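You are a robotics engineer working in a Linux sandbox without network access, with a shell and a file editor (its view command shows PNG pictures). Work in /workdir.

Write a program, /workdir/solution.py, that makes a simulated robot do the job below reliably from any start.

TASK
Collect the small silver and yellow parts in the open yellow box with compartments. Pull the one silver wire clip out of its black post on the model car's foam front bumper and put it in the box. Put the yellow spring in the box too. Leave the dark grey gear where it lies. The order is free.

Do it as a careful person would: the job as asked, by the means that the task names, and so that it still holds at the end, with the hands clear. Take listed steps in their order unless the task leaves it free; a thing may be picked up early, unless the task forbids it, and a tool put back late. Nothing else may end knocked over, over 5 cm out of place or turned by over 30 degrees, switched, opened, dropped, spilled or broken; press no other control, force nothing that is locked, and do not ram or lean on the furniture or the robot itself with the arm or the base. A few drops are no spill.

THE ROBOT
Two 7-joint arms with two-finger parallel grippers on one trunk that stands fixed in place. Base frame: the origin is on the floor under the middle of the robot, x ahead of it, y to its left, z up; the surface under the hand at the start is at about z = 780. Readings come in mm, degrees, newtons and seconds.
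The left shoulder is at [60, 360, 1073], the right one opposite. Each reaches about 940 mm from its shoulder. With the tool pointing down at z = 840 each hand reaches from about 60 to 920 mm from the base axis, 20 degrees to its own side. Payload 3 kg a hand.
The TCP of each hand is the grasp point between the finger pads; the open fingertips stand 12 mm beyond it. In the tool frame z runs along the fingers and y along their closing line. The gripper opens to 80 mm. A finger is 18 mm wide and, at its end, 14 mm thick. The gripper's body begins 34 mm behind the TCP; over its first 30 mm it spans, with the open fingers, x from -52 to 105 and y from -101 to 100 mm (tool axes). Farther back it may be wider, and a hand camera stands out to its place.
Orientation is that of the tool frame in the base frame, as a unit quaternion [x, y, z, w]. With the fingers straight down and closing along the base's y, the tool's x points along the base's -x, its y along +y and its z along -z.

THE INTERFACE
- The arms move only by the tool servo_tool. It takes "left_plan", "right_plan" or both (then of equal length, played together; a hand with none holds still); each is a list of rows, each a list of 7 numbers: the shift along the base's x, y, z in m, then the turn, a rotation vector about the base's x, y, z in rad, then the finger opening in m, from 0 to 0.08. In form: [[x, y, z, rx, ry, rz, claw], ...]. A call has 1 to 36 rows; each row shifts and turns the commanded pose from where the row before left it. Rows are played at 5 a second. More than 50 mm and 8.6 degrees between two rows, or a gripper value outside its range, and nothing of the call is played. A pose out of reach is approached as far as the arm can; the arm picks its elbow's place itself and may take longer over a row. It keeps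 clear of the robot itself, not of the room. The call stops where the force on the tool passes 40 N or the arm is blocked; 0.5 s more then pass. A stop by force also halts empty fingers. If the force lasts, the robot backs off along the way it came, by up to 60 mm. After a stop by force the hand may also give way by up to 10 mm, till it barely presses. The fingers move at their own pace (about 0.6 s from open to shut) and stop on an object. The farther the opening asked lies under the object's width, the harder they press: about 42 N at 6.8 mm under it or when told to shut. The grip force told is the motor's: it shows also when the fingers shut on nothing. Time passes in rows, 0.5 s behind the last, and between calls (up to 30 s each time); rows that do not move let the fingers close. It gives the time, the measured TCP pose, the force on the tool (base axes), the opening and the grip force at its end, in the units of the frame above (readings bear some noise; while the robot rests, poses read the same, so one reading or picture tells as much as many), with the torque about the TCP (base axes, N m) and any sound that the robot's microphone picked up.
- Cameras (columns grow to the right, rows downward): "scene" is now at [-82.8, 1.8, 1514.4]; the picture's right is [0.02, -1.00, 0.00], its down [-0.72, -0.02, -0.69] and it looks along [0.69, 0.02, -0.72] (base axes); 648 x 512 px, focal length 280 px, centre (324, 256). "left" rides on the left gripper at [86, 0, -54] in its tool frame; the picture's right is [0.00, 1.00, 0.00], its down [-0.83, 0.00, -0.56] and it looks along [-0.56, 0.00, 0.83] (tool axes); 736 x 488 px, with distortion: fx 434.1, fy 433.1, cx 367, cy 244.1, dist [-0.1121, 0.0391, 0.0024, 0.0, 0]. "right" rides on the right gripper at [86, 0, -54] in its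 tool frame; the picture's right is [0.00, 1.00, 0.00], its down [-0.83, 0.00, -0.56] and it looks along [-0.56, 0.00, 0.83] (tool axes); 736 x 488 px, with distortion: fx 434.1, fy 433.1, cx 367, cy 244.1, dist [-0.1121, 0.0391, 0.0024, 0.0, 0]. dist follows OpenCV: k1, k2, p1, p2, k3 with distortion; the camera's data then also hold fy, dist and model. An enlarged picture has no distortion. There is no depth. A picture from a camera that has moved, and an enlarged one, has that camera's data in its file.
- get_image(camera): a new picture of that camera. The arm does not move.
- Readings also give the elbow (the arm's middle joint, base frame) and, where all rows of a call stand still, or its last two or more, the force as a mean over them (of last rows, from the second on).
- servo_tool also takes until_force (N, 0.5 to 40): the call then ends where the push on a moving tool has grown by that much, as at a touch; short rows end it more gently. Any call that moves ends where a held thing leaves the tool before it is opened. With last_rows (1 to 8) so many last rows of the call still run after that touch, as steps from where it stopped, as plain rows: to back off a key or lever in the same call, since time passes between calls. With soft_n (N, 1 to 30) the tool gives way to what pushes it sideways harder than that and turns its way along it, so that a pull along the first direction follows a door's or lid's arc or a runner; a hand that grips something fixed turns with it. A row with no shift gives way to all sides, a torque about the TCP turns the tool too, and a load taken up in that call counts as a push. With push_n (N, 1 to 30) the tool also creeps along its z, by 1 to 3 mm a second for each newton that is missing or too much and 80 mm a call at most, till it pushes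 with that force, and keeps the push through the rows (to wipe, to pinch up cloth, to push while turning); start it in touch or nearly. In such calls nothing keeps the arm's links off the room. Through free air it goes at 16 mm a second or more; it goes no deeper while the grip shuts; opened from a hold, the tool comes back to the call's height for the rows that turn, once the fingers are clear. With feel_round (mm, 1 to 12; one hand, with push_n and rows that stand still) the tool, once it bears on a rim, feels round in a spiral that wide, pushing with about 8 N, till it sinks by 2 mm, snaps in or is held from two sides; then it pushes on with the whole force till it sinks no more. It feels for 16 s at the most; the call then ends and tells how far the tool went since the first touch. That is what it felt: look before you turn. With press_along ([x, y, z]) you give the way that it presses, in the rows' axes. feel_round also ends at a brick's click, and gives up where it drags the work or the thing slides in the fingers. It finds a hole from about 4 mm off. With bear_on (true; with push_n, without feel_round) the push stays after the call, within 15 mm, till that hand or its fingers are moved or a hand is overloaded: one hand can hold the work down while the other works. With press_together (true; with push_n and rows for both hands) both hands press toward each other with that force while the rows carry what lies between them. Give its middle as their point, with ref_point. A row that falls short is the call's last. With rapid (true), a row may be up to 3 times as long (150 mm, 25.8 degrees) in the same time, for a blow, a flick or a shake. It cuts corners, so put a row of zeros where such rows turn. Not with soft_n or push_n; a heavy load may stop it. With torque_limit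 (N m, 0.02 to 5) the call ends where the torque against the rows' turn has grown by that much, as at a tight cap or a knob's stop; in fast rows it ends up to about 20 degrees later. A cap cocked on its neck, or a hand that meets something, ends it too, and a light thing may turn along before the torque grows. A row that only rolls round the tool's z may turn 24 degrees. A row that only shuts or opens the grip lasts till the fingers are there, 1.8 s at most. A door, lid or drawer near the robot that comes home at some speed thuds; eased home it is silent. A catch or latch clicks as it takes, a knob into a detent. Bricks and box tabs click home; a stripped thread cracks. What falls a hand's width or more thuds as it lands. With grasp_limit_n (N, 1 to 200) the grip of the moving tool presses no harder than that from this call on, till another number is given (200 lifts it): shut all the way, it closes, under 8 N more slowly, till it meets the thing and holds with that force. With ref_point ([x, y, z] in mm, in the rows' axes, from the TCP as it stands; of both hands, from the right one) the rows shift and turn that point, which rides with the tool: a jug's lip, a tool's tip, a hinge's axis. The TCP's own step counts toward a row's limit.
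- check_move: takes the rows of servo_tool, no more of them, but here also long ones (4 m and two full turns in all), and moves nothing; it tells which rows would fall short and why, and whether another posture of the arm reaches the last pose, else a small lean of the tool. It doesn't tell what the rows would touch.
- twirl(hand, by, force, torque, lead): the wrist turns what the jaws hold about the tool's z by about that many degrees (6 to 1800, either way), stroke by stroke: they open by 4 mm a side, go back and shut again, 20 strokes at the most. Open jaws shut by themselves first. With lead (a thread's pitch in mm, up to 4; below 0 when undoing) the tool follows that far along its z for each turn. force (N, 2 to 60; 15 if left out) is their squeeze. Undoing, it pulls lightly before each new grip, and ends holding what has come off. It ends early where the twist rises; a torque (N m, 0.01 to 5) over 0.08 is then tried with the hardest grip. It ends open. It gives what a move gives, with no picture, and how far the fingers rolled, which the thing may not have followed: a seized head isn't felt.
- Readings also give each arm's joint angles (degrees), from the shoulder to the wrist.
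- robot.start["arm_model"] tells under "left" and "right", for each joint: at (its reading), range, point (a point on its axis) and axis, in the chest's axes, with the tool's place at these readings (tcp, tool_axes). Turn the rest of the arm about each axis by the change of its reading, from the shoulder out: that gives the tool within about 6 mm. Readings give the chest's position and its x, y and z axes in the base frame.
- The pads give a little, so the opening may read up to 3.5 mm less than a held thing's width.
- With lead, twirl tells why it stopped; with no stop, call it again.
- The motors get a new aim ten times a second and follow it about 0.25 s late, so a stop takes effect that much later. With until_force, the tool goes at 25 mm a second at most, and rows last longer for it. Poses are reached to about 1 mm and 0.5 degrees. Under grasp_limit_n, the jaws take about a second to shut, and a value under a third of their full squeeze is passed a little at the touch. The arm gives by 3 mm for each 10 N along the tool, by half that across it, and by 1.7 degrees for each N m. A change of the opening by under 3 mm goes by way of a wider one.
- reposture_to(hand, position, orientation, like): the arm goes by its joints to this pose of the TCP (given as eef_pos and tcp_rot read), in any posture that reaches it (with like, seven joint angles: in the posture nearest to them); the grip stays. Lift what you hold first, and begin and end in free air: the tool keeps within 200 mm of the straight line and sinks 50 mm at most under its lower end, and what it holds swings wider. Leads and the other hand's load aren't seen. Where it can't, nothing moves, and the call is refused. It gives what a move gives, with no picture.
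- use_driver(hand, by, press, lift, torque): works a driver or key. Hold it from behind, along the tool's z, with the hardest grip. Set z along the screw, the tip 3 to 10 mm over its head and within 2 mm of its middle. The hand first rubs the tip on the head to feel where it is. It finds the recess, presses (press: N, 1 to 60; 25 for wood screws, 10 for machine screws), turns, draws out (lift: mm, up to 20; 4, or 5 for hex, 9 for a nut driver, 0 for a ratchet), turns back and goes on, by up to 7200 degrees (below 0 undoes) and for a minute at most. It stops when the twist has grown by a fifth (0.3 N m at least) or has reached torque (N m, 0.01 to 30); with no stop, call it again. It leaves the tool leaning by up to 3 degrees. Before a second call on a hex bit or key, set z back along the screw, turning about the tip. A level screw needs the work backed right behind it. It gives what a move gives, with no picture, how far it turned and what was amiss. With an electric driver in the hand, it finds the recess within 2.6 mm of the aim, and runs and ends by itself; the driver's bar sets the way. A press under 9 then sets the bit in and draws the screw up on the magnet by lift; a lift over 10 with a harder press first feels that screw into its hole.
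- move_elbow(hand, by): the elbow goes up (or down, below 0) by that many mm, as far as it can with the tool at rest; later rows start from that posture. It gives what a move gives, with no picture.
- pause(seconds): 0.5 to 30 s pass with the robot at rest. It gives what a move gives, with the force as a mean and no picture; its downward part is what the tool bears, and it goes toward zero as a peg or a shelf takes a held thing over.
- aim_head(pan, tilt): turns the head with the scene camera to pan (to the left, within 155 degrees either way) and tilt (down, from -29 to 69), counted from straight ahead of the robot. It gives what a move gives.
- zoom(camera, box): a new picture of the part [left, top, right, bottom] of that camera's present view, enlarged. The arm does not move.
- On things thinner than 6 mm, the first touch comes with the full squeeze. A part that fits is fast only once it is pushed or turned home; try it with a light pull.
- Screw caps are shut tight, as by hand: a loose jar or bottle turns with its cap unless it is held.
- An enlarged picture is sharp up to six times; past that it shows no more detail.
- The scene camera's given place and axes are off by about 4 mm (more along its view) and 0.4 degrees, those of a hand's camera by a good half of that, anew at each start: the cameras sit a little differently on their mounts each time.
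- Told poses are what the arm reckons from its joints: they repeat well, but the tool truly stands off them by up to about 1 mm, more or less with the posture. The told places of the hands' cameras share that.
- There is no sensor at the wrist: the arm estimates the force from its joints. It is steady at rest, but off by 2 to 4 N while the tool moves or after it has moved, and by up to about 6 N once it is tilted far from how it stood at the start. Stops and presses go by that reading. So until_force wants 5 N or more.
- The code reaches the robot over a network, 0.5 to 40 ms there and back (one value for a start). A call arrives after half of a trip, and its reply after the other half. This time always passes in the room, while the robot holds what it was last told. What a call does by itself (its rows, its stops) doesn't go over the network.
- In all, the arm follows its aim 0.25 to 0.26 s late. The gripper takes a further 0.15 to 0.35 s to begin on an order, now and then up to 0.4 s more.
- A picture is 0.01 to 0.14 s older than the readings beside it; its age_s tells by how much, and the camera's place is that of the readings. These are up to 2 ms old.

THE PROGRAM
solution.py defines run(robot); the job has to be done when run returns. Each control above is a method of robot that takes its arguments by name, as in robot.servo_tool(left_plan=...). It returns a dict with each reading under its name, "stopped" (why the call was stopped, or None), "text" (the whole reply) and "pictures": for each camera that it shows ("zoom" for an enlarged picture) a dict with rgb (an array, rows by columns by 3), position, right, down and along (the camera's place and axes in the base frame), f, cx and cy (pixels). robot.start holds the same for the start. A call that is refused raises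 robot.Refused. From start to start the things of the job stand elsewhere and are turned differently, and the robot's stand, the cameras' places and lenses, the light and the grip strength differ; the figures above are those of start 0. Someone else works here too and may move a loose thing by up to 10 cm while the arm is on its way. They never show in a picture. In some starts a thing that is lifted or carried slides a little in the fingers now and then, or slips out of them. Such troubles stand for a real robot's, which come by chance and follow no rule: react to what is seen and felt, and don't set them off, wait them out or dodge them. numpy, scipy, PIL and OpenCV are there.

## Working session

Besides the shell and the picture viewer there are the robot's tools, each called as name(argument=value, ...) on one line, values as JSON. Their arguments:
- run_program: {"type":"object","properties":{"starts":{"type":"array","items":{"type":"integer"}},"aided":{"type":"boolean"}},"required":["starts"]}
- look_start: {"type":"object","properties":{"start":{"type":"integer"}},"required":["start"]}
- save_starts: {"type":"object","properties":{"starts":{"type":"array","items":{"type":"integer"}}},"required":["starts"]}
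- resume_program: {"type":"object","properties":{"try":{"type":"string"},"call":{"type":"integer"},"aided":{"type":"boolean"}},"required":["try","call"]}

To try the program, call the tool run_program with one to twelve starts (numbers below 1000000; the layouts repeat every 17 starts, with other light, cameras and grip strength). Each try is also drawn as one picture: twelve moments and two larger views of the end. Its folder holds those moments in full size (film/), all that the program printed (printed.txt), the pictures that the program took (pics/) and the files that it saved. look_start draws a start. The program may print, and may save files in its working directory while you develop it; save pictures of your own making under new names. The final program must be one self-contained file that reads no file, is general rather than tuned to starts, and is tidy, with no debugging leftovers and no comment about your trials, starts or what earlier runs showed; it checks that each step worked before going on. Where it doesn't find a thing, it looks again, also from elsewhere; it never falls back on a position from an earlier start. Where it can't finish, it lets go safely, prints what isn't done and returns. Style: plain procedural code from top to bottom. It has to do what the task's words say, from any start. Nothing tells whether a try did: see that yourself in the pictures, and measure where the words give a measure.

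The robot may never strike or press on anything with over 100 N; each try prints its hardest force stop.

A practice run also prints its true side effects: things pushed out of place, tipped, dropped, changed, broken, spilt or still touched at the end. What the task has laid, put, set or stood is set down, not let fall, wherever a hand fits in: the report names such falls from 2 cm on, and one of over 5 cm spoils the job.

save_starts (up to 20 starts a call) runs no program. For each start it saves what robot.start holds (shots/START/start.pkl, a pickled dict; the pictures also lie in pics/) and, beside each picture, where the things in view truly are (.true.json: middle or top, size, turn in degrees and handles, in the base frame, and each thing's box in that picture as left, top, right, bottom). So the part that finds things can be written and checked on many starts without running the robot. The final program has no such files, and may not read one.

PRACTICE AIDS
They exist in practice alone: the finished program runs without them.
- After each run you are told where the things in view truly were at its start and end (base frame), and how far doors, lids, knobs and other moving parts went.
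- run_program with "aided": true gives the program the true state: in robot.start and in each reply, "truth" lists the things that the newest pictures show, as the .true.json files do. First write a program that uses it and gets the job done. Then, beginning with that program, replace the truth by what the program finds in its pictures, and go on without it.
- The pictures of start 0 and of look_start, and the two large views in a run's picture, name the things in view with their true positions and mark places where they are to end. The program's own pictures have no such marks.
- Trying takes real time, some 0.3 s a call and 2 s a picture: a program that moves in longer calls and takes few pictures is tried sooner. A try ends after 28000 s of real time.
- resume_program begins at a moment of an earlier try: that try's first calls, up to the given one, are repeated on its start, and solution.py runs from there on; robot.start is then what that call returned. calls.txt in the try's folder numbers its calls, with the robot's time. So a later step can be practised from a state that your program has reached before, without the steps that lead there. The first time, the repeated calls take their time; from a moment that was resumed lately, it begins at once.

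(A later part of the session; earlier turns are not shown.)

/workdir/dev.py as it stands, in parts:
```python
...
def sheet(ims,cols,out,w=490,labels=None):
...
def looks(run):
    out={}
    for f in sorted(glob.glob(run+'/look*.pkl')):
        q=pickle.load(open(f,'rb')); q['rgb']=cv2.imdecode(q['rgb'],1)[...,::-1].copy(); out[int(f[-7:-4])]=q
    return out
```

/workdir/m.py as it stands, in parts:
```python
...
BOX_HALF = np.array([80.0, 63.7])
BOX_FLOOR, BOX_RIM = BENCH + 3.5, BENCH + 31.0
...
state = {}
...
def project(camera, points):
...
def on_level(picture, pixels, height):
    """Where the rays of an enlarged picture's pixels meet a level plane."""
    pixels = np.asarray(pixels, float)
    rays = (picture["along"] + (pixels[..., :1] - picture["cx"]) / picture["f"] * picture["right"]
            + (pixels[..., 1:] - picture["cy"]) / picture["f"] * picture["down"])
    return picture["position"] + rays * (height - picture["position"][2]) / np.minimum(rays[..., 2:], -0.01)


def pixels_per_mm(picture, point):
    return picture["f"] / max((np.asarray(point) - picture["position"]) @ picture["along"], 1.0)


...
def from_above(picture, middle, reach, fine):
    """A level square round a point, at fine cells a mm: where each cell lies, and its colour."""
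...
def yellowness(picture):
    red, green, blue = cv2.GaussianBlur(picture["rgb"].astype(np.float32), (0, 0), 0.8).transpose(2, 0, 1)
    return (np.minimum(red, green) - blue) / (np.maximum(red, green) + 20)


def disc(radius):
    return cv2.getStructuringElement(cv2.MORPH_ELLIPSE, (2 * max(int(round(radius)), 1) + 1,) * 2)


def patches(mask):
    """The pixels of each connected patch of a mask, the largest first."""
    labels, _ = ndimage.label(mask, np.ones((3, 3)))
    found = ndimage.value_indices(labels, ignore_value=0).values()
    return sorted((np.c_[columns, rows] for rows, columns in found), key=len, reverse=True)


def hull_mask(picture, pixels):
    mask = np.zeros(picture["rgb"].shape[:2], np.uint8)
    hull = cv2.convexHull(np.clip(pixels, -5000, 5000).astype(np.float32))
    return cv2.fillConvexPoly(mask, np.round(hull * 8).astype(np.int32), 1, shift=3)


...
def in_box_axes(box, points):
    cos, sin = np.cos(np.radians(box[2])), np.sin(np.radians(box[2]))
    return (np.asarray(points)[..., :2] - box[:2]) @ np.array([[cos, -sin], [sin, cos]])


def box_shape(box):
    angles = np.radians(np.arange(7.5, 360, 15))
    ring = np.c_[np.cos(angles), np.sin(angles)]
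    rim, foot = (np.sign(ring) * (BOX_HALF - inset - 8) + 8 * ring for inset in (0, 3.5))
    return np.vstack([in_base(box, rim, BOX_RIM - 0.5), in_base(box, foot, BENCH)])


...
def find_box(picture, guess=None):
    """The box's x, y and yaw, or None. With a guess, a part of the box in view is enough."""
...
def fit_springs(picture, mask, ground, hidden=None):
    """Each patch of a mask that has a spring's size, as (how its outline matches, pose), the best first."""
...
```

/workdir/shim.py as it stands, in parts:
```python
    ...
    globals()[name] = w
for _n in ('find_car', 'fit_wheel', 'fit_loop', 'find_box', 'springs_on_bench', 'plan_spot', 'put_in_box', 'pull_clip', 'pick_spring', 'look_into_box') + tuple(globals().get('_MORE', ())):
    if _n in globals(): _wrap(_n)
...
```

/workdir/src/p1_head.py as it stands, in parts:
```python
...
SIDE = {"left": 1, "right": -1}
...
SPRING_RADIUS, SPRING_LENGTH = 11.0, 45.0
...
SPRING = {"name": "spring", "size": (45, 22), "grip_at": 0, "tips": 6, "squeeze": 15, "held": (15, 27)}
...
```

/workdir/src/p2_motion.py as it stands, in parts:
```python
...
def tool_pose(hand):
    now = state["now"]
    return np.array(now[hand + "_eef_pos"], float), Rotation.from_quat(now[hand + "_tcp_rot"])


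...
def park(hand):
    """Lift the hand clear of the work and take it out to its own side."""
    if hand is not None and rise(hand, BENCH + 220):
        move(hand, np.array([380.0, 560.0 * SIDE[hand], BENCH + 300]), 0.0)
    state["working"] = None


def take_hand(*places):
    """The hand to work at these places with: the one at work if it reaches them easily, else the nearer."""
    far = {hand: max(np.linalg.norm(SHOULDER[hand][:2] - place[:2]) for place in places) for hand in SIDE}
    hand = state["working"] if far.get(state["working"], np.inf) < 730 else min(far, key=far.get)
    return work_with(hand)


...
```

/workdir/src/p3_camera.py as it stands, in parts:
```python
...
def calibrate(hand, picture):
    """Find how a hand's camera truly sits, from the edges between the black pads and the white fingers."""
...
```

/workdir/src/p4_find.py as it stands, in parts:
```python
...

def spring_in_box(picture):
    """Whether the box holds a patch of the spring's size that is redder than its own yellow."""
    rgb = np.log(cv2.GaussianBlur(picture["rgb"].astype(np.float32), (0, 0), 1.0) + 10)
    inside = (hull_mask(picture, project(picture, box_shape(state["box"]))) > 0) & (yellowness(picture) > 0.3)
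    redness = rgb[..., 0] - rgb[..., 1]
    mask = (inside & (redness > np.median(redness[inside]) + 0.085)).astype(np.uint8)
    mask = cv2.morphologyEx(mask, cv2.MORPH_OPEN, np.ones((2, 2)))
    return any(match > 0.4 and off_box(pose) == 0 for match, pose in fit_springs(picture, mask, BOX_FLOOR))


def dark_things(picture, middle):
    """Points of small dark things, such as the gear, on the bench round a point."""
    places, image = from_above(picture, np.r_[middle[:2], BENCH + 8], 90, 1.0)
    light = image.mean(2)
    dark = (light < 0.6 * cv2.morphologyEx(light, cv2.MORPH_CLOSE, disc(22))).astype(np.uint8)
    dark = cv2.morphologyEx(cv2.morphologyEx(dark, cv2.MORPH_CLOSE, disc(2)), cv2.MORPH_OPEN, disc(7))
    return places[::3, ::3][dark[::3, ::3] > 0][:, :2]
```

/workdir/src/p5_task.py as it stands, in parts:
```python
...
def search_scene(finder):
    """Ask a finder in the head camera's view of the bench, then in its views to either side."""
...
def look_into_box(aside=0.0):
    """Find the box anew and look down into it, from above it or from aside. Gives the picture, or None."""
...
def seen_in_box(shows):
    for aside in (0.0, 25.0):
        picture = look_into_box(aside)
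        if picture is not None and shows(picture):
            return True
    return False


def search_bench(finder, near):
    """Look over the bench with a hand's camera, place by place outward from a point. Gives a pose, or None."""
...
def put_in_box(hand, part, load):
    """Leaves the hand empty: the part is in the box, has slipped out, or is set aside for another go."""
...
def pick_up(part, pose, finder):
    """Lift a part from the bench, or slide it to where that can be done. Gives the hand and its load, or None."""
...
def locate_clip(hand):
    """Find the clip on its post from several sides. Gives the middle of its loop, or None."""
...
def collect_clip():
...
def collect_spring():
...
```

```bash
cd /workdir; cat src/p5_task.py
```

```text
# ---------------------------------------------------------------- keeping clear

def off_rectangle(points, low, high):
    return np.linalg.norm(np.maximum(np.maximum(low - points, points - high), 0), axis=-1)


def off_box(points):
    if state["box"] is None:
        return np.full(np.shape(points)[:-1], np.inf)
    return off_rectangle(in_box_axes(state["box"], points), -BOX_HALF, BOX_HALF)


def off_car(points):
    car = state["car"]
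    if car is None:
        return 640.0 - points[:, 0]
    local = turned(-car["yaw"]).apply(points - car["hub"])[:, :2]
    return np.min([off_rectangle(local, low, high) for low, high in CAR_PARTS], 0)


def off_points(points, others):
    return np.linalg.norm(points[:, None, :2] - others, axis=-1).min(1, initial=np.inf)


def patch_of(x_from, x_to, half_width):
    """Points that cover a rectangle in the tool's x and y."""
    xs = np.linspace(x_from, x_to, int((x_to - x_from) / 3) + 2)
    ys = np.linspace(-half_width, half_width, int(half_width / 1.5) + 2)
    return np.array([[x, y, 0.0] for x in xs for y in ys])


def hand_clears_car(position, yaw):
    body = np.vstack([patch_of(-52, 52, 101), patch_of(52, 105, 25)])
    return off_car(position + tool(yaw).apply(body)).min() > 8


def hand_fits(hand, position, yaw):
    """Whether a low, upright hand so placed clears the car and leaves the wrist room to turn."""
    return -150 < SIDE[hand] * (yaw - bearing(hand, position)) < 95 and hand_clears_car(position, yaw)


def travel(hand, position, yaw, pitch=0.0, step=45.0):
    """Up, across and down to a pose: low over the open bench, high where the car is in the way."""
    way = np.linspace([*tool_pose(hand)[0], tool_angles(hand)[0]], [*position, yaw], 16)
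    low = all(hand_clears_car(at[:3] + [12, 0, 0], at[3]) for at in way)
    lowest = CARRY_HEIGHT if low else BENCH + 210
    if not rise(hand, lowest, step):
        return False
    if position[2] < lowest - 3 and not move(hand, np.r_[position[:2], lowest], yaw, pitch, step):
        return False
    return move(hand, position, yaw, pitch, step)


def roomiest_way(position, length, others):
    """The level shift of a given length that leads farthest from the box, the car and other things."""
    ways = turned(np.arange(0, 360, 22.5)[:, None]).apply([length, 0, 0])

    def room(way):
        points = position + np.outer([0.2, 0.5, 1], way)
        near_edge = points[:, 0] - 320
        return np.min([off_box(points), off_car(points) - 70, off_points(points, others), near_edge], 0).sum()

    return max(ways, key=room)


# ---------------------------------------------------------------- looking about

def search_scene(finder):
    """Ask a finder in the head camera's view of the bench, then in its views to either side."""
    park(state["working"])
    for pan, middle in ((0, 0), (25, 400), (-25, -400)):
        if state["pan"] != pan:
            aim_head(pan)
        found = finder(look("scene", corners([530, middle, BENCH + 40], [290, 480, 40])))
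        if found is not None:
            return found
    return None


def look_down(hand, target, half):
    """A picture of a place from as nearly above it as the arm can get."""
    yaw = bearing(hand, target)
    for pitch, slant in ((-28, 2), (-15, 8), (0, 22), (10, 40)):
        position = view_position(hand, target, yaw, pitch, 300, slant)
        position[2] = max(position[2], BENCH + 210)
        if in_reach(hand, (position, yaw, pitch)):
            break
    travel(hand, position, yaw, pitch)
    return look(hand, corners(target + 15 * UP, [half, half, 15]))


def look_into_box(aside=0.0):
    """Find the box anew and look down into it, from above it or from aside. Gives the picture, or None."""
    for attempt in range(4):
        box = state["box"] if attempt == 0 and state["box"] is not None else search_scene(find_box)
        if box is None:
            continue
        hand = state["holder"] or take_hand(box)
        target = in_base(box, [aside, aside], BOX_FLOOR)
        picture = look_down(work_with(hand), target, 105 + abs(aside))
        seen = find_box(picture)
        if seen is not None and np.linalg.norm(seen[:2] - box[:2]) < 25:
            state["box"], state["filled"] = seen, things_on_floor(picture, seen)
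            return picture
    return None


def seen_in_box(shows):
    for aside in (0.0, 25.0):
        picture = look_into_box(aside)
        if picture is not None and shows(picture):
            return True
    return False


def search_bench(finder, near):
    """Look over the bench with a hand's camera, place by place outward from a point. Gives a pose, or None."""
    farthest = 620.0 if state["car"] is None else state["car"]["hub"][0] - 20
    xs = np.unique(np.clip(near[0] + np.arange(-320, 321, 160), 330, farthest))
    places = [np.array([x, y, BENCH]) for x in xs for y in near[1] + np.arange(-480, 481, 160) if abs(y) < 600]
    for place in sorted(places, key=lambda place: np.linalg.norm(place[:2] - near[:2]))[:18]:
        pose = finder(look_down(take_hand(place), place, 110), place, 100)
        if pose is not None:
            return pose
    return None


# ---------------------------------------------------------------- setting a part down in the box

FLOOR_GRID = np.stack(np.meshgrid(np.arange(-80, 80.1, 0.5), np.arange(-64, 64.1, 0.5), indexing="ij"), -1)


def wall_room(points):
    """How far points in the box's axes are from its walls and dividers."""
    room = (BOX_HALF - 5.5 - np.abs(points)).min(-1)
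    for low, high in DIVIDERS:
        room = np.minimum(room, off_rectangle(points, low, high) - 1)
    return room


def floor_in_view(picture, box):
    """Which points of the box's floor no wall hides."""
    eye = in_box_axes(box, picture["position"])
    pixels = project(picture, in_base(box, FLOOR_GRID, BOX_FLOOR))
    seen = sample(np.ones(picture["rgb"].shape[:2]), pixels) > 0.99
    for height in np.arange(0, BOX_RIM - BOX_FLOOR + 0.6, 2.0):
        points = FLOOR_GRID + (eye - FLOOR_GRID) * height / (picture["position"][2] - BOX_FLOOR)
        seen &= wall_room(points) > 0.8
    return seen


def things_on_floor(picture, box):
    """Where the floor of the box shows anything but its own yellow."""
    pixels = project(picture, in_base(box, FLOOR_GRID, BOX_FLOOR + 2))
    seen = floor_in_view(picture, box)
    odd = np.zeros_like(seen)
    for image, step in ((yellowness(picture), 0.13), (log_brightness(picture, 0.8), 0.22)):
        floor = sample(image, pixels).astype(np.float32)
        floor[~seen] = ndimage.maximum_filter(np.where(seen, floor, -9), 17)[~seen]
        odd |= cv2.morphologyEx(floor, cv2.MORPH_BLACKHAT, disc(9)) > step
    things = np.zeros_like(seen)
    for patch in patches(odd & seen & (wall_room(FLOOR_GRID) > 3)):
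        things[patch[:, 1], patch[:, 0]] = len(patch) >= 16
    return things


def plan_spot(hand, load):
    """The lowest release for which load and fingers have room in the box, as (position, yaw), or None."""
    box = state["box"]
    walls = wall_room(FLOOR_GRID)
    things = 0.5 * ndimage.distance_transform_edt(~state["filled"])
    spots = FLOOR_GRID[::3, ::3][walls[::3, ::3] > 8]
    half = load["release"] / 2 + 14
    overhang = np.maximum(box[0] - 30 - in_base(box, spots, 0)[:, 0], 0)    # the box may jut out over the edge

    def room(field, points, turn):
        cells = (spots[:, None] + tool(turn).apply(points)[:, :2] - FLOOR_GRID[0, 0]) / 0.5
        return ndimage.map_coordinates(field, [cells[..., 0], cells[..., 1]], order=1, cval=-9).min(1)

    for fall, margin in ((0, 3), (7, 2.5), (13, 2), (25, 1)):
        tips = load["tips"] + fall
        depth = BOX_RIM - BOX_FLOOR - tips
        options = []
        for turn in (0, 90, 180, 270):
            clear, free = room(walls, load["outline"], turn), room(things, load["outline"], turn)
            if depth > -2:
                clear = np.minimum(clear, room(walls, patch_of(-10, 10, half + 0.75 * max(depth - 18, 0)), turn))
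            if tips < 8:
                free = np.minimum(free, room(things, patch_of(-9, 9, half), turn))
            merit = np.minimum(clear, 8) + np.minimum(free, 8) / 2 - overhang / 10
            merit[(clear < margin) | ((free < margin) & (fall == 0))] = -np.inf
            position = in_base(box, spots[merit.argmax()], BOX_FLOOR + tips + FINGERTIP)
            easy = bearing(hand, position) - 30 * SIDE[hand]
            yaw = easy + (box[2] + turn - easy + 180) % 360 - 180
            if np.isfinite(merit.max()) and hand_fits(hand, position, yaw):
                options.append((merit.max() - abs(yaw - easy) / 60, position, yaw))
        for _, position, yaw in sorted(options, key=lambda option: -option[0]):
            if in_reach(hand, (np.r_[position[:2], CARRY_HEIGHT], yaw, 0), (position, yaw, 0)):
                return position, yaw
    return None


def let_go(hand, load):
    set_fingers(hand, load["release"])
    rise(hand, CARRY_HEIGHT, 15)


def set_aside(hand, load):
    """Set what the hand holds down on a free part of the bench, within reach of both hands."""
    middle = np.array([440.0, 0.0, BENCH])
    others = dark_things(look_down(hand, middle, 160), middle)
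    place = middle + roomiest_way(middle, 70 if off_box(middle) > 30 else 150, others)
    yaw = bearing(hand, place)
    if travel(hand, place + (load["tips"] + FINGERTIP + 35) * UP, yaw):
        move(hand, place + (load["tips"] + FINGERTIP) * UP, yaw, step=4, until_force=6)
    let_go(hand, load)


def lower_into_box(hand, part, load):
    """Carry the load to a free place in the box and open the fingers there. Tells whether it did."""
    plan = plan_spot(hand, load)
    if plan is None or not travel(hand, np.r_[plan[0][:2], CARRY_HEIGHT], plan[1], step=35):
        return False
    (position, yaw), box = plan, state["box"]
    seen = find_box(look(hand, corners([*box[:2], BOX_RIM], [110, 110, 15])), box)
    if seen is None or np.abs(seen - box).max() > 5 or not holds(hand, part):
        return False
    position = in_base((box + seen) / 2, in_box_axes(box, position), position[2])
    if move(hand, position + 36 * UP, yaw, step=20):
        move(hand, position, yaw, step=4, until_force=6)
    if holds(hand, part) and tool_pose(hand)[0][2] < position[2] + 12:
        let_go(hand, load)
        return True
    rise(hand, CARRY_HEIGHT, 15)
    return False


def put_in_box(hand, part, load):
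    """Leaves the hand empty: the part is in the box, has slipped out, or is set aside for another go."""
    state["holder"] = hand
    for attempt in range(4):
        state["last_held"] = tool_pose(hand)[0]
        if not holds(hand, part) or (attempt > 0 and look_into_box() is None) or lower_into_box(hand, part, load):
            break
    if holds(hand, part):
        set_aside(hand, load)
    state["holder"] = None


# ---------------------------------------------------------------- picking a part up from the bench

def plan_grasp(hand, part, pose, others):
    """Room for the fingers round a part, as (position, yaw, opening, whether they close across it), or None."""
    length, width = part["size"]
    standing = len(pose) == 2
    tips = 31 if standing else part["tips"]
    middle = np.r_[pose[:2], BENCH + FINGERTIP + tips]
    easy = bearing(hand, middle)
    axis = easy if standing else pose[2]
    middle += turned(axis).apply([part["grip_at"], 0, 0])
    options = []
    for turn in range(0, 360, 15):
        yaw = easy + (axis + turn - easy + 180) % 360 - 180
        skew = 0 if standing else np.radians(turn)
        across = abs(np.sin(skew)) < 0.01
        span = length * abs(np.sin(skew)) + width * abs(np.cos(skew))
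        for spare, aside in ((14, 0), (8, 0), (8, 4), (8, -4), (8, 7), (8, -7)):
            position = middle + turned(yaw).apply([aside, 0, 0])
            half = (span + spare) / 2 + 14
            at_rim = position + tool(yaw).apply(patch_of(-10, 10, half + 0.75 * max(13 - tips, 0)))
            at_tips = position + tool(yaw).apply(patch_of(-9, 9, half))
            if (off_box(at_rim).min() > 1.5 and (standing or off_points(at_tips, others).min() > 3)
                    and hand_fits(hand, position, yaw)):
                cost = abs(yaw - easy) + 10 * abs(aside) - 5 * spare + (0 if across else 500 - 200 * abs(np.sin(skew)))
                options.append((cost, position, yaw, span + spare, across))
                break
    for _, position, yaw, opening, across in sorted(options, key=lambda option: option[0])[:8]:
        if in_reach(hand, (np.r_[position[:2], BENCH + 150], yaw, 0), (position, yaw, 0)):
            return position, yaw, opening, across
    return None


def come_over(hand, part, pose, finder):
    """Bring the open fingers over a part, looking again at each stage. Gives (pose, grasp, others), or None."""
    others = np.empty((0, 2))
    grasp = plan_grasp(hand, part, pose, others)
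    for height in (150, 80, 80, 80):
        if grasp is None:
            return None
        position, yaw, opening, _ = grasp
        set_fingers(hand, opening + 6)
        if not travel(hand, np.r_[position[:2], BENCH + height], yaw):
            return None
        middle = np.r_[pose[:2], BENCH]
        picture = look(hand, corners(middle + 20 * UP, [height * 0.6, height * 0.6, 25]))
        if height > 100:
            others = dark_things(picture, middle)
        pose = finder(picture, middle, height * 0.4)
        grasp = None if pose is None else plan_grasp(hand, part, pose, others)
        if height < 100 and grasp and np.linalg.norm((grasp[0] - position)[:2]) < 5 and abs(grasp[1] - yaw) < 20:
            return pose, grasp, others
    return None


def pick_up(part, pose, finder):
    """Lift a part from the bench, or slide it to where that can be done. Gives the hand and its load, or None."""
    hand = take_hand(pose, state["box"])
    found = come_over(hand, part, pose, finder)
    if found is None:
        return hand, None
    pose, (position, yaw, opening, across), others = found
    set_fingers(hand, opening)
    move(hand, np.r_[position[:2], BENCH + FINGERTIP + 50], yaw, step=15)
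    move(hand, position - (3 * UP if part["tips"] == 0 else 0), yaw, step=4, until_force=5)
    short = tool_pose(hand)[0][2] - position[2]
    if short < 5:
        set_fingers(hand, 0, grasp_limit_n=part["squeeze"])
    if short < 5 and not holds(hand, part) and gap(hand) > part["held"][0] or not across and holds(hand, part):
        shift(hand, roomiest_way(position, 50, others) + 2 * UP, 6, until_force=6)
    if not (across and holds(hand, part)):
        set_fingers(hand, opening)
    rise(hand, CARRY_HEIGHT, 20)
    length, width = part["size"]
    if len(pose) == 2:
        outline = patch_of(-width / 2, width / 2, width / 2)
    else:
        middle = tool(yaw).inv().apply(np.r_[pose[:2] - position[:2], 0])[0]
        outline = patch_of(middle - length / 2, middle + length / 2, width / 2)
    tips = max(position[2] - BENCH - FINGERTIP, 2)
    return hand, {"outline": outline, "tips": tips, "release": width + (12 if len(pose) == 2 else 6)}


# ---------------------------------------------------------------- the clip

def locate_clip(hand):
    """Find the clip on its post from several sides. Gives the middle of its loop, or None."""
    car = state["car"]
    yaw, axes = car["yaw"], turned(car["yaw"])
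    view = view_position(hand, car["hub"] + axes.apply([0, 30, 0]), yaw, CLIP_PITCH, 280, 50)
    if not travel(hand, view, yaw, CLIP_PITCH):
        return None
    hub = fit_wheel(look(hand, corners(car["hub"], [30, 90, 80])), car["hub"], yaw, 40)
    if hub is None:
        return None
    car["hub"] = hub
    guess = hub + axes.apply(LOOP_FROM_HUB - [6, 0, 0])
    grasp = guess - tool(yaw, CLIP_PITCH).apply(CLIP_GRIP)
    set_fingers(hand, 24)
    pictures = []
    for offset in ([-15, -60, 75], [-15, 60, 75], [-6, 0, 36]):
        if not move(hand, grasp + axes.apply(offset), yaw, CLIP_PITCH) and state["now"]["stopped"]:
            return None
        pictures.append(look(hand, corners(guess, [18, 12, 10])))
    return fit_loop(pictures, guess, yaw, (13, 7, 5))


def pull_clip(hand, loop):
    """Pinch the loop from both sides and draw the clip out along its leg. Tells whether it came out."""
    yaw = state["car"]["yaw"]
    axes, grip = turned(yaw), tool(yaw, CLIP_PITCH)
    grasp = loop - grip.apply(CLIP_GRIP)
    back = grip.apply([0, 0, -32])
    going = move(hand, grasp + back, yaw, CLIP_PITCH) and move(hand, grasp, yaw, CLIP_PITCH, 5, until_force=8)
    if going:
        set_fingers(hand, 0, grasp_limit_n=CLIP["squeeze"])
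    at_rest = push(hand)
    for _ in range(4):
        going = going and 6.5 < gap(hand) < 11 and shift(hand, axes.apply([-8.5, 0, 0]), 3)
        going = going and np.linalg.norm(push(hand) - at_rest) < 6
    if going and holds(hand, CLIP):
        if shift(hand, axes.apply([-15, 12, 15]), 10):
            shift(hand, axes.apply([-130, 0, 0]), 30)
        return True
    set_fingers(hand, 20)
    shift(hand, 2 * back, 10)
    return False


def collect_clip():
    on_post, searches = True, 0
    for attempt in range(9):
        load = None
        if on_post:
            if attempt > 0 or state["car"] is None:
                state["car"] = search_scene(find_car) or state["car"]
            if state["car"] is None:
                continue
            hand = work_with("left")
            loop = locate_clip(hand)
            if loop is not None and pull_clip(hand, loop):
                load = {"outline": patch_of(-31, 0, 6), "tips": 2, "release": 15}
            elif loop is not None or attempt == 0:
                continue
            on_post = False
        else:
            pose = search_bench(clip_on_bench, state["last_held"])
            if pose is not None:
                hand, load = pick_up(CLIP, pose, clip_on_bench)
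            else:
                on_post, searches = True, searches + 1
        if load is not None:
            put_in_box(hand, CLIP, load)
        state["last_held"] = tool_pose(hand)[0]
        if seen_in_box(clip_in_box):
            return True
        if searches == 2:
            break
    return False


# ---------------------------------------------------------------- the spring

def spring_from_head(picture):
    box, state["box"] = state["box"], find_box(picture)
    if state["box"] is None:
        state["box"] = box
    found = None
    for _, pose in springs_outside_box(picture)[:5]:
        if found is None:
            found = spring_on_bench(look("scene", corners([*pose[:2], BENCH + 20], 40)), pose, 25)
    if np.linalg.norm(state["box"][:2] - box[:2]) < 25:
        state["box"] = box
    return found


def collect_spring():
    near, searches = np.array([480.0, -100.0]), 0
    for _ in range(9):
        pose = search_scene(spring_from_head)
        if pose is None:
            pose = search_bench(spring_on_bench, near)
        if pose is not None:
            hand, load = pick_up(SPRING, pose, spring_on_bench)
            if load is not None:
                put_in_box(hand, SPRING, load)
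            near = tool_pose(hand)[0]
        searches += pose is None
        if seen_in_box(spring_in_box):
            return True
        if searches == 2:
            break
    return False


# ---------------------------------------------------------------- the job

def get_ready(robot):
    state.update(robot=robot, now=robot.start, mount={}, mount_error={}, yaw={}, opening={},
                 car=None, box=None, pan=None, working=None, holder=None)
    for hand in SIDE:
        state["yaw"][hand], state["opening"][hand] = 0.0, 80.0
        calibrated = calibrate(hand, robot.start["pictures"][hand])
        park(hand)
        if not calibrated:
            calibrate(hand, robot.get_image(camera=hand)["pictures"][hand])


def run(robot):
    get_ready(robot)
    state["car"] = search_scene(find_car)
    if look_into_box() is None:
        print("no box")
    print("clip", collect_clip())
    print("spring", collect_spring())
    park(state["working"])
```

```bash
cd /workdir; cat t8.py dev.py lk.py; ls runs; ls runs/009_start4 | head -40
```

```text
import dev,glob,m
from m import *
np.set_printoptions(precision=1,suppress=True)
for r in sorted(glob.glob('runs/00[89]_*')):
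    L=dev.looks(r); s=r[5:]
    for k,p in L.items():
        T=p['T']; b=np.r_[T['parts tray'][0][:2],T['parts tray'][1]]
        if p['name']!='scene' and p['position'][2]>1040 and p['along'][2]<-0.85 and np.linalg.norm(on_level(p,[368,244],783)[:2]-b[:2])<40:
            state['box']=find_box(p); c=T['body clip'][0]; sp=T['shock spring'][0]
            s+=f" |{k} e{np.linalg.norm(state['box'][:2]-b[:2]):.1f} c{int(clip_in_box(p))}{int(c[2]<800)} s{int(spring_in_box(p))}{int(sp[2]==806)}"
    print(s)
import pickle,cv2,numpy as np,glob,json
def data(): return {int(f.split('start')[1].split('/')[0]):pickle.load(open(f,'rb')) for f in sorted(glob.glob('runs/*/data.pkl'))}
def sheet(ims,cols,out,w=490,labels=None):
    h=int(w*488/736); L=[]
    for i,im in enumerate(ims):
        if im.ndim==2: im=np.dstack([im]*3)
        k=min(w/im.shape[1],h/im.shape[0]); im=cv2.resize(np.ascontiguousarray(im),(int(im.shape[1]*k),int(im.shape[0]*k)),interpolation=cv2.INTER_AREA)
        c=np.zeros((h+1,w+1,3),np.uint8); c[:im.shape[0],:im.shape[1]]=im
        if labels: cv2.putText(c,str(labels[i]),(3,14),0,0.5,(255,0,255),1)
        L.append(c)
    while len(L)%cols: L.append(L[0]*0)
    cv2.imwrite(out,np.vstack([np.hstack(L[i:i+cols]) for i in range(0,len(L),cols)])[...,::-1])
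def load(f):
    f=f[:-4] if f.endswith('.png') else f
    d=json.load(open(f+'.json'))
    for k in ('position','right','down','along'): d[k]=np.array(d[k])
    d['rgb']=cv2.imread(f+'.png')[...,::-1].copy(); return d
def looks(run):
    out={}
    for f in sorted(glob.glob(run+'/look*.pkl')):
        q=pickle.load(open(f,'rb')); q['rgb']=cv2.imdecode(q['rgb'],1)[...,::-1].copy(); out[int(f[-7:-4])]=q
    return out
import sys,dev
L=dev.looks(sys.argv[1]); ks=[int(a) for a in sys.argv[4:]] or list(L)
dev.sheet([L[k]['rgb'] for k in ks],int(sys.argv[2]),'v/a.png',int(sys.argv[3]),[f"{k} {L[k]['name']}" for k in ks])
002_start0
003_start1
004_start1
005_start1
006_start0
007_start1
007_start4
007_start9
008_start0
008_start2
008_start3
009_start1
009_start10
009_start4
009_start5
009_start6
009_start7
009_start8
009_start9
010_start4
011_start0
012_start11
012_start12
012_start13
012_start14
013_start11
014_start14
calls.txt
film
film.png
log.txt
look005.pkl
look006.pkl
look010.pkl
look014.pkl
look018.pkl
look021.pkl
look024.pkl
look039.pkl
look042.pkl
look043.pkl
look047.pkl
look051.pkl
look058.pkl
look066.pkl
pics
printed.txt
solution.py
```

```bash
cd /workdir; cat > t9.py <<'E'
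import dev,glob,m
from m import *
np.set_printoptions(precision=2,suppress=True)
ims=[];lab=[]
for r,k in (('009_start4',66),('009_start6',72),('009_start9',72),('008_start0',None)):
    L=dev.looks('runs/'+r); p=L[k or max(L)]
    state['box']=find_box(p)
    rgb = np.log(cv2.GaussianBlur(p["rgb"].astype(np.float32), (0, 0), 1.0) + 10)
    inside = (hull_mask(p, project(p, box_shape(state["box"]))) > 0) & (yellowness(p) > 0.3)
    redness = rgb[..., 0] - rgb[..., 1]
    red=redness-np.median(redness[inside])
    mask = (inside & (red>0.085)).astype(np.uint8)
    mask = cv2.morphologyEx(mask, cv2.MORPH_OPEN, np.ones((2, 2)))
    print(r,fit_springs(p,mask,BOX_FLOOR),p['T']['shock spring'],[len(x) for x in patches(mask)][:5],pixels_per_mm(p,[*state['box'][:2],790]))
    ims+=[p['rgb'],np.clip(red*800+60,0,255).astype(np.uint8)*inside,mask*255]; lab+=[r]*3
dev.sheet(ims,3,'v/a.png',520,lab)
E
python3 t9.py
```

```text
009_start4 [] ([344.0, -100.0, 806.0], -32.0, 0, [784.0, 829.0]) [97, 68, 37, 6] 1.5307548557579171
009_start6 [(np.float64(0.4), array([ 323.53, -130.9 ]))] ([323.0, -130.0, 806.0], -82.0, 0, [784.0, 829.0]) [233, 22, 15, 10, 8] 1.5629762315865856
009_start9 [] ([400.0, 331.0, 806.0], -72.0, 0, [784.0, 829.0]) [479, 168, 24, 15, 4] 1.7812914937747186
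008_start0 [(np.float64(0.48333333333333334), array([405.99,   7.55]))] ([407.0, 7.0, 806.0], -29.0, 0, [784.0, 829.0]) [375, 134, 7] 1.5572367370678464
```

View /workdir/v/a.png

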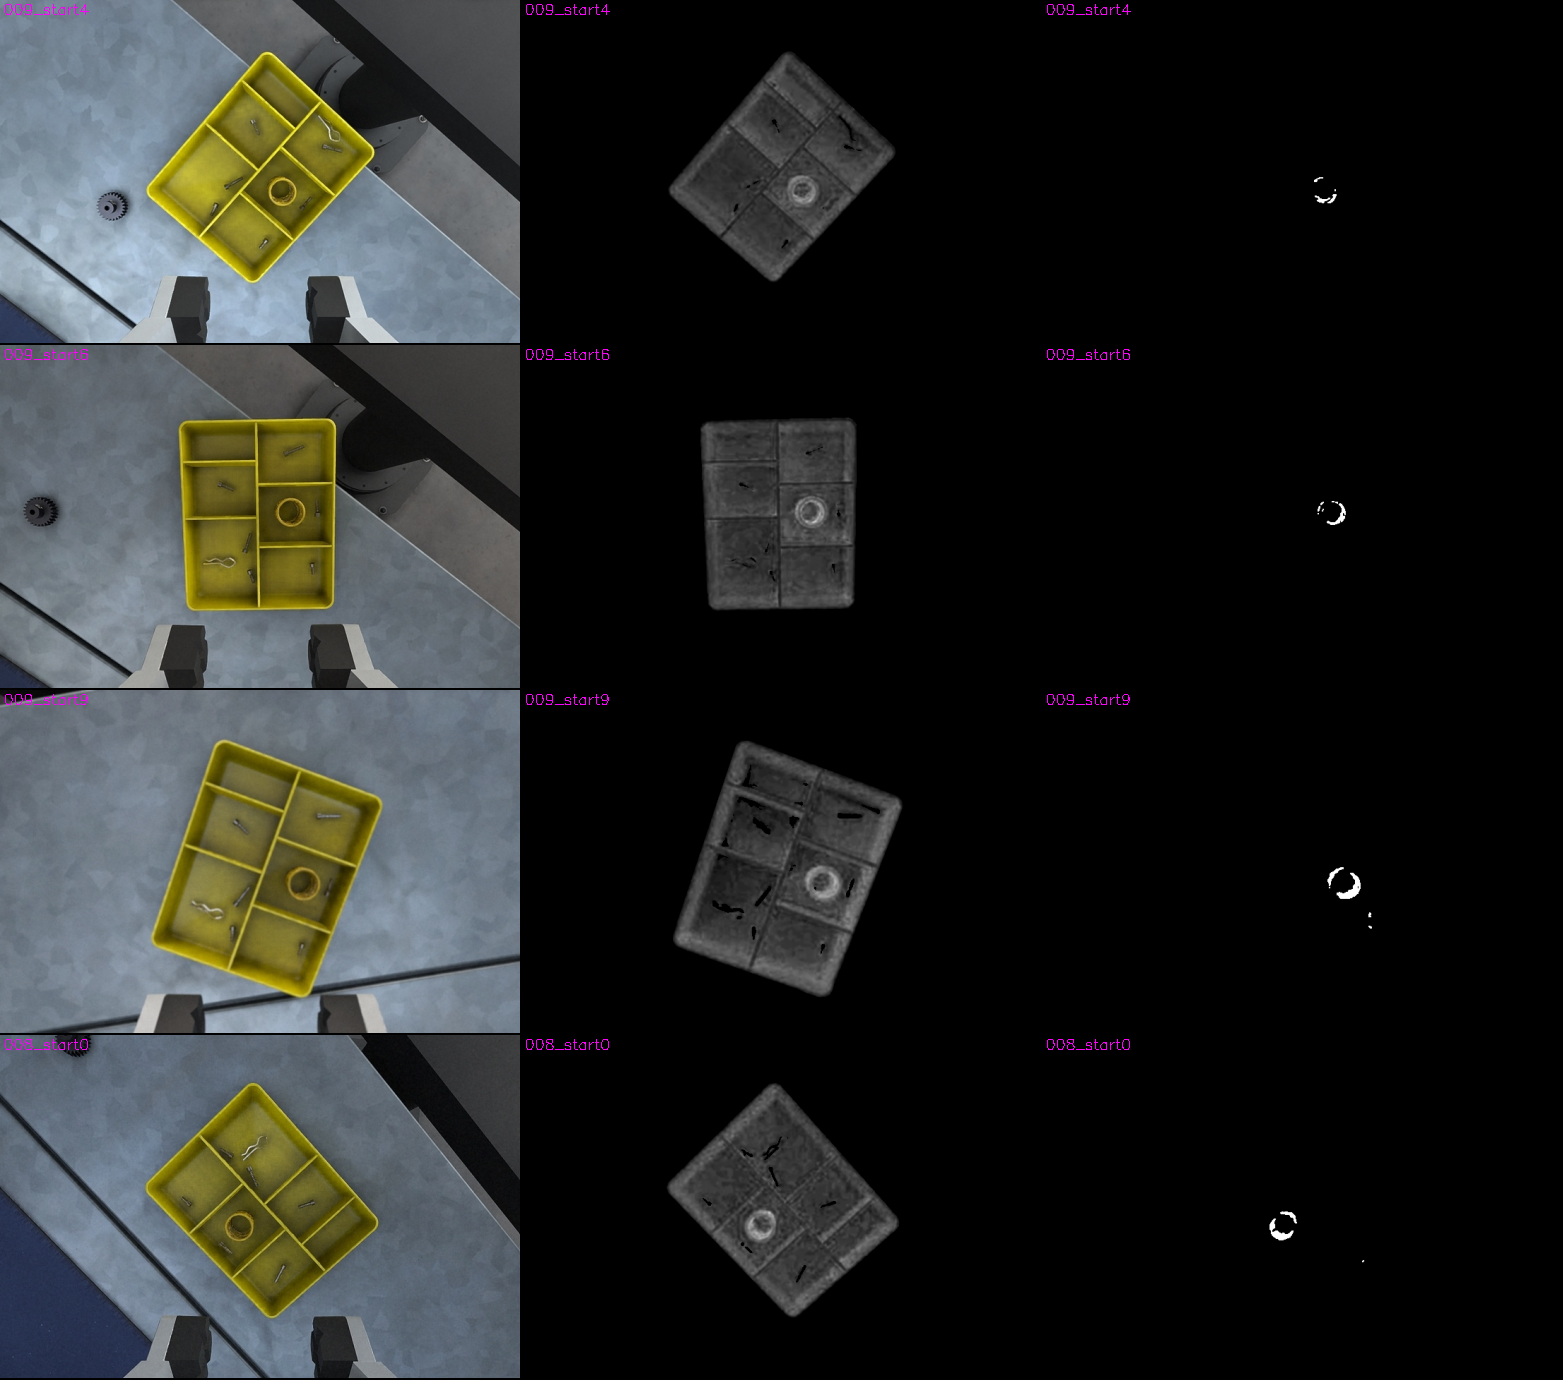

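```bash
cd /workdir; cat > t9.py <<'E'
import dev,glob,m
from m import *
np.set_printoptions(precision=3,suppress=True)
def stat(p):
    box=state['box']
    places,image=from_above(p,np.r_[box[:2],BOX_RIM],105,1.0)
    red,green,blue=np.log(image+10).transpose(2,0,1)
    inside=(np.abs(in_box_axes(box,places))<BOX_HALF-4).all(-1)&(green-blue>0.3)
    redness=red-green
    out=[]
    for terms in ([np.ones_like(red)],[np.ones_like(red),green-blue],[np.ones_like(red),green-blue,green]):
        A=np.stack(terms,-1); c=np.linalg.lstsq(A[inside],redness[inside],rcond=None)[0]
        res=(redness-A@c)*inside
        k=disc(11).astype(np.float32); k/=k.sum()
        out.append(cv2.filter2D(res.astype(np.float32),-1,k).max())
    return np.array(out),res
pos=[];neg=[];ims=[]
for r in sorted(glob.glob('runs/00[89]_*')):
    L=dev.looks(r)
    for k,p in L.items():
        T=p['T']; b=np.r_[T['parts tray'][0][:2],T['parts tray'][1]]
        if p['name']!='scene' and p['position'][2]>1040 and p['along'][2]<-0.85 and np.linalg.norm(on_level(p,[368,244],783)[:2]-b[:2])<40:
            state['box']=find_box(p); sp=T['shock spring'][0]
            s,res=stat(p)
            (pos if sp[2]==806 else neg).append(s)
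print(np.array(pos)); print(np.max(neg,0),np.mean(neg,0))
E
python3 t9.py
```

```text
[[0.056 0.061 0.056]
 [0.066 0.071 0.068]
 [0.051 0.057 0.052]
 [0.041 0.046 0.039]
 [0.048 0.051 0.042]
 [0.05  0.054 0.052]
 [0.053 0.054 0.046]
 [0.058 0.062 0.056]
 [0.055 0.059 0.054]
 [0.059 0.063 0.053]]
[0.074 0.076 0.071] [0.026 0.021 0.02 ]
```

```bash
cd /workdir; sed -i 's/^            (pos if.*/            (pos if sp[2]==806 else neg).append(s)\n            if sp[2]!=806: print(r,k,s,sp)/' t9.py; python3 t9.py | head -30
```

```text
runs/008_start0 10 [0.023 0.013 0.012] [470.0, -110.0, 802.0]
runs/008_start0 45 [0.024 0.013 0.013] [470.0, -110.0, 802.0]
runs/008_start0 68 [0.074 0.076 0.071] [401.0, 29.0, 965.0]
runs/008_start2 10 [0.027 0.018 0.019] [520.0, -160.0, 802.0]
runs/008_start2 45 [0.029 0.02  0.021] [520.0, -160.0, 802.0]
runs/008_start3 10 [0.022 0.018 0.014] [570.0, -160.0, 802.0]
runs/008_start3 45 [0.022 0.018 0.013] [570.0, -160.0, 802.0]
runs/009_start1 10 [0.019 0.014 0.014] [570.0, -210.0, 802.0]
runs/009_start1 39 [0.018 0.015 0.014] [570.0, -210.0, 802.0]
runs/009_start1 61 [0.023 0.013 0.012] [514.0, -51.0, 790.0]
runs/009_start10 10 [0.027 0.023 0.021] [520.0, -210.0, 802.0]
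runs/009_start10 45 [0.025 0.021 0.021] [520.0, -210.0, 802.0]
runs/009_start4 10 [0.019 0.02  0.016] [520.0, -110.0, 802.0]
runs/009_start4 39 [0.02  0.022 0.016] [520.0, -110.0, 802.0]
runs/009_start5 10 [0.017 0.017 0.014] [520.0, -160.0, 802.0]
runs/009_start5 45 [0.019 0.017 0.016] [520.0, -160.0, 802.0]
runs/009_start6 10 [0.019 0.02  0.019] [520.0, -210.0, 802.0]
runs/009_start6 45 [0.018 0.019 0.017] [520.0, -210.0, 802.0]
runs/009_start7 10 [0.034 0.024 0.024] [520.0, -160.0, 802.0]
runs/009_start7 45 [0.036 0.022 0.022] [520.0, -160.0, 802.0]
runs/009_start8 10 [0.02  0.019 0.02 ] [520.0, -160.0, 802.0]
runs/009_start8 45 [0.022 0.019 0.02 ] [520.0, -160.0, 802.0]
runs/009_start9 10 [0.038 0.025 0.025] [470.0, -110.0, 802.0]
runs/009_start9 45 [0.04  0.027 0.026] [470.0, -110.0, 802.0]
[[0.056 0.061 0.056]
 [0.066 0.071 0.068]
 [0.051 0.057 0.052]
 [0.041 0.046 0.039]
 [0.048 0.051 0.042]
 [0.05  0.054 0.052]
```

```bash
cd /workdir; cat > t9.py <<'E'
import dev,glob,m
from m import *
np.set_printoptions(precision=3,suppress=True)
def stat(p):
    box=state['box']
    places,image=from_above(p,np.r_[box[:2],BOX_RIM],105,1.0)
    red,green,blue=np.log(image+10).transpose(2,0,1)
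    inside=(np.abs(in_box_axes(box,places))<BOX_HALF-4).all(-1)&(green-blue>0.3)
    redness=red-green
    out=[]
    line=np.polyfit((green-blue)[inside],redness[inside],1)
    res=((redness-np.polyval(line,green-blue))*inside).astype(np.float32)
    k=disc(11).astype(np.float32); k/=k.sum()
    a=cv2.filter2D(res,-1,k)
    out.append(a.max())
    out.append((a-cv2.blur(res,(45,45))).max())
    out.append(cv2.filter2D(np.maximum(res-0.03,0),-1,k).max())
    out.append(cv2.filter2D((res>0.05).astype(np.float32),-1,k).max())
    out.append(cv2.filter2D((res>0.06).astype(np.float32),-1,k).max())
    return np.array(out),res
pos=[];neg=[];ims=[]
for r in sorted(glob.glob('runs/00[89]_*')):
    L=dev.looks(r)
    for k,p in L.items():
        T=p['T']; b=np.r_[T['parts tray'][0][:2],T['parts tray'][1]]
        if p['name']!='scene' and p['position'][2]>1040 and p['along'][2]<-0.85 and np.linalg.norm(on_level(p,[368,244],783)[:2]-b[:2])<40:
            state['box']=find_box(p); sp=T['shock spring'][0]
            s,res=stat(p)
            (pos if sp[2]>=806 else neg).append(s)
print(np.array(pos)); print(np.max(neg,0),np.mean(neg,0))
E
python3 t9.py
```

```text
[[0.076 0.036 0.047 0.843 0.778]
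 [0.061 0.043 0.037 0.591 0.521]
 [0.071 0.043 0.043 0.808 0.748]
 [0.057 0.043 0.034 0.681 0.586]
 [0.046 0.036 0.026 0.504 0.399]
 [0.051 0.032 0.027 0.564 0.424]
 [0.054 0.041 0.032 0.631 0.539]
 [0.054 0.035 0.029 0.504 0.436]
 [0.062 0.035 0.036 0.643 0.569]
 [0.059 0.043 0.035 0.606 0.506]
 [0.063 0.039 0.037 0.646 0.566]]
[0.027 0.021 0.003 0.045 0.025] [0.019 0.014 0.002 0.015 0.005]
```

```bash
cd /workdir; python3 - <<'E'
import re
s=open('src/p4_find.py').read()
a=s.index('def spring_in_box'); b=s.index('def dark_things')
s=s[:a]+'''def spring_in_box(picture):
    """Whether the box holds a patch as wide as the spring that is redder than its own yellow."""
    places, image = from_above(picture, np.r_[state["box"][:2], BOX_RIM], 105, 1.0)
    red, green, blue = np.log(image + 10).transpose(2, 0, 1)
    redness, depth = red - green, green - blue
    inside = (np.abs(in_box_axes(state["box"], places)) < BOX_HALF - 4).all(-1) & (depth > 0.3)
    usual = np.polyval(np.polyfit(depth[inside], redness[inside], 1), depth)
    redder = (inside & (redness > usual + 0.05)).astype(np.float32)
    window = disc(SPRING_RADIUS).astype(np.float32)
    return cv2.filter2D(redder, -1, window / window.sum()).max() > 0.25


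'''+s[b:]
open('src/p4_find.py','w').write(s)
s=open('shim.py').read()
s=s.replace("('find_car', 'fit_wheel', 'fit_loop', 'find_box', 'springs_on_bench', 'plan_spot', 'put_in_box', 'pull_clip', 'pick_spring', 'look_into_box')","('find_car', 'fit_wheel', 'fit_loop', 'find_box', 'spring_on_bench', 'clip_on_bench', 'clip_in_box', 'spring_in_box', 'plan_grasp', 'plan_spot', 'lower_into_box', 'pull_clip', 'look_into_box')")
open('shim.py','w').write(s)
s=open('src/p5_task.py').read()
a=s.index('def collect_spring'); 
s=s[:a]+'''def collect_spring():
    near, searches = state["box"], 0
    for _ in range(10):
        pose = search_scene(spring_from_head)
        if pose is None:
            if seen_in_box(spring_in_box):
                return True
            searches += 1
            pose = search_bench(spring_on_bench, near) if searches < 3 else None
        if pose is not None:
            hand, load = pick_up(SPRING, pose, spring_on_bench)
            if load is not None:
                put_in_box(hand, SPRING, load)
            near = state["last_held"]
        elif searches >= 3:
            break
    return False


# ---------------------------------------------------------------- the job

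def get_ready(robot):
    state.update(robot=robot, now=robot.start, mount={}, mount_error={}, yaw={}, opening={},
                 car=None, box=None, pan=None, working=None, holder=None)
    for hand in SIDE:
        state["yaw"][hand], state["opening"][hand] = 0.0, 80.0
        calibrated = calibrate(hand, robot.start["pictures"][hand])
        park(hand)
        if not calibrated:
            calibrate(hand, robot.get_image(camera=hand)["pictures"][hand])


def run(robot):
    get_ready(robot)
    state["car"] = search_scene(find_car)
    if look_into_box() is None:
        print("no box")
    print("clip", collect_clip())
    print("spring", collect_spring())
    park(state["working"])
'''
s=s.replace('''    hand = take_hand(pose, state["box"])
    found =''','''    hand = take_hand(pose, state["box"])
    state["last_held"] = pose
    found =''')
s=s.replace('''        state["last_held"] = tool_pose(hand)[0]
        if seen_in_box(clip_in_box):''','''        if seen_in_box(clip_in_box):''')
s=s.replace('''            loop = locate_clip(hand)
''','''            loop = locate_clip(hand)
            state["last_held"] = state["car"]["hub"] + [-80, 80, 0]
''')
open('src/p5_task.py','w').write(s)
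E
./build.sh; python3 t8.py
```

```text
008_start0 |10 e0.5 c00 s00 |45 e0.6 c11 s00 |68 e0.3 c11 s10 |80 e0.2 c11 s11
008_start2 |10 e1.1 c00 s00 |45 e1.4 c11 s00 |73 e0.5 c11 s11
008_start3 |10 e1.5 c00 s00 |45 e1.2 c11 s00 |72 e1.5 c11 s11
009_start1 |10 e1.1 c00 s00 |39 e1.5 c11 s00 |61 e0.5 c11 s00
009_start10 |10 e0.7 c00 s00 |45 e0.8 c11 s00 |72 e1.4 c11 s11
009_start4 |10 e1.3 c00 s00 |39 e1.3 c11 s00 |66 e0.9 c11 s11
009_start5 |10 e0.2 c00 s00 |45 e0.3 c11 s00 |72 e1.6 c11 s11
009_start6 |10 e1.0 c00 s00 |45 e0.9 c11 s00 |72 e1.8 c11 s11
009_start7 |10 e0.5 c00 s00 |45 e0.8 c11 s00 |72 e0.3 c11 s11
009_start8 |10 e0.9 c00 s00 |45 e1.0 c11 s00 |72 e1.7 c11 s11
009_start9 |10 e2.4 c00 s00 |45 e2.4 c11 s00 |72 e2.6 c11 s11
```

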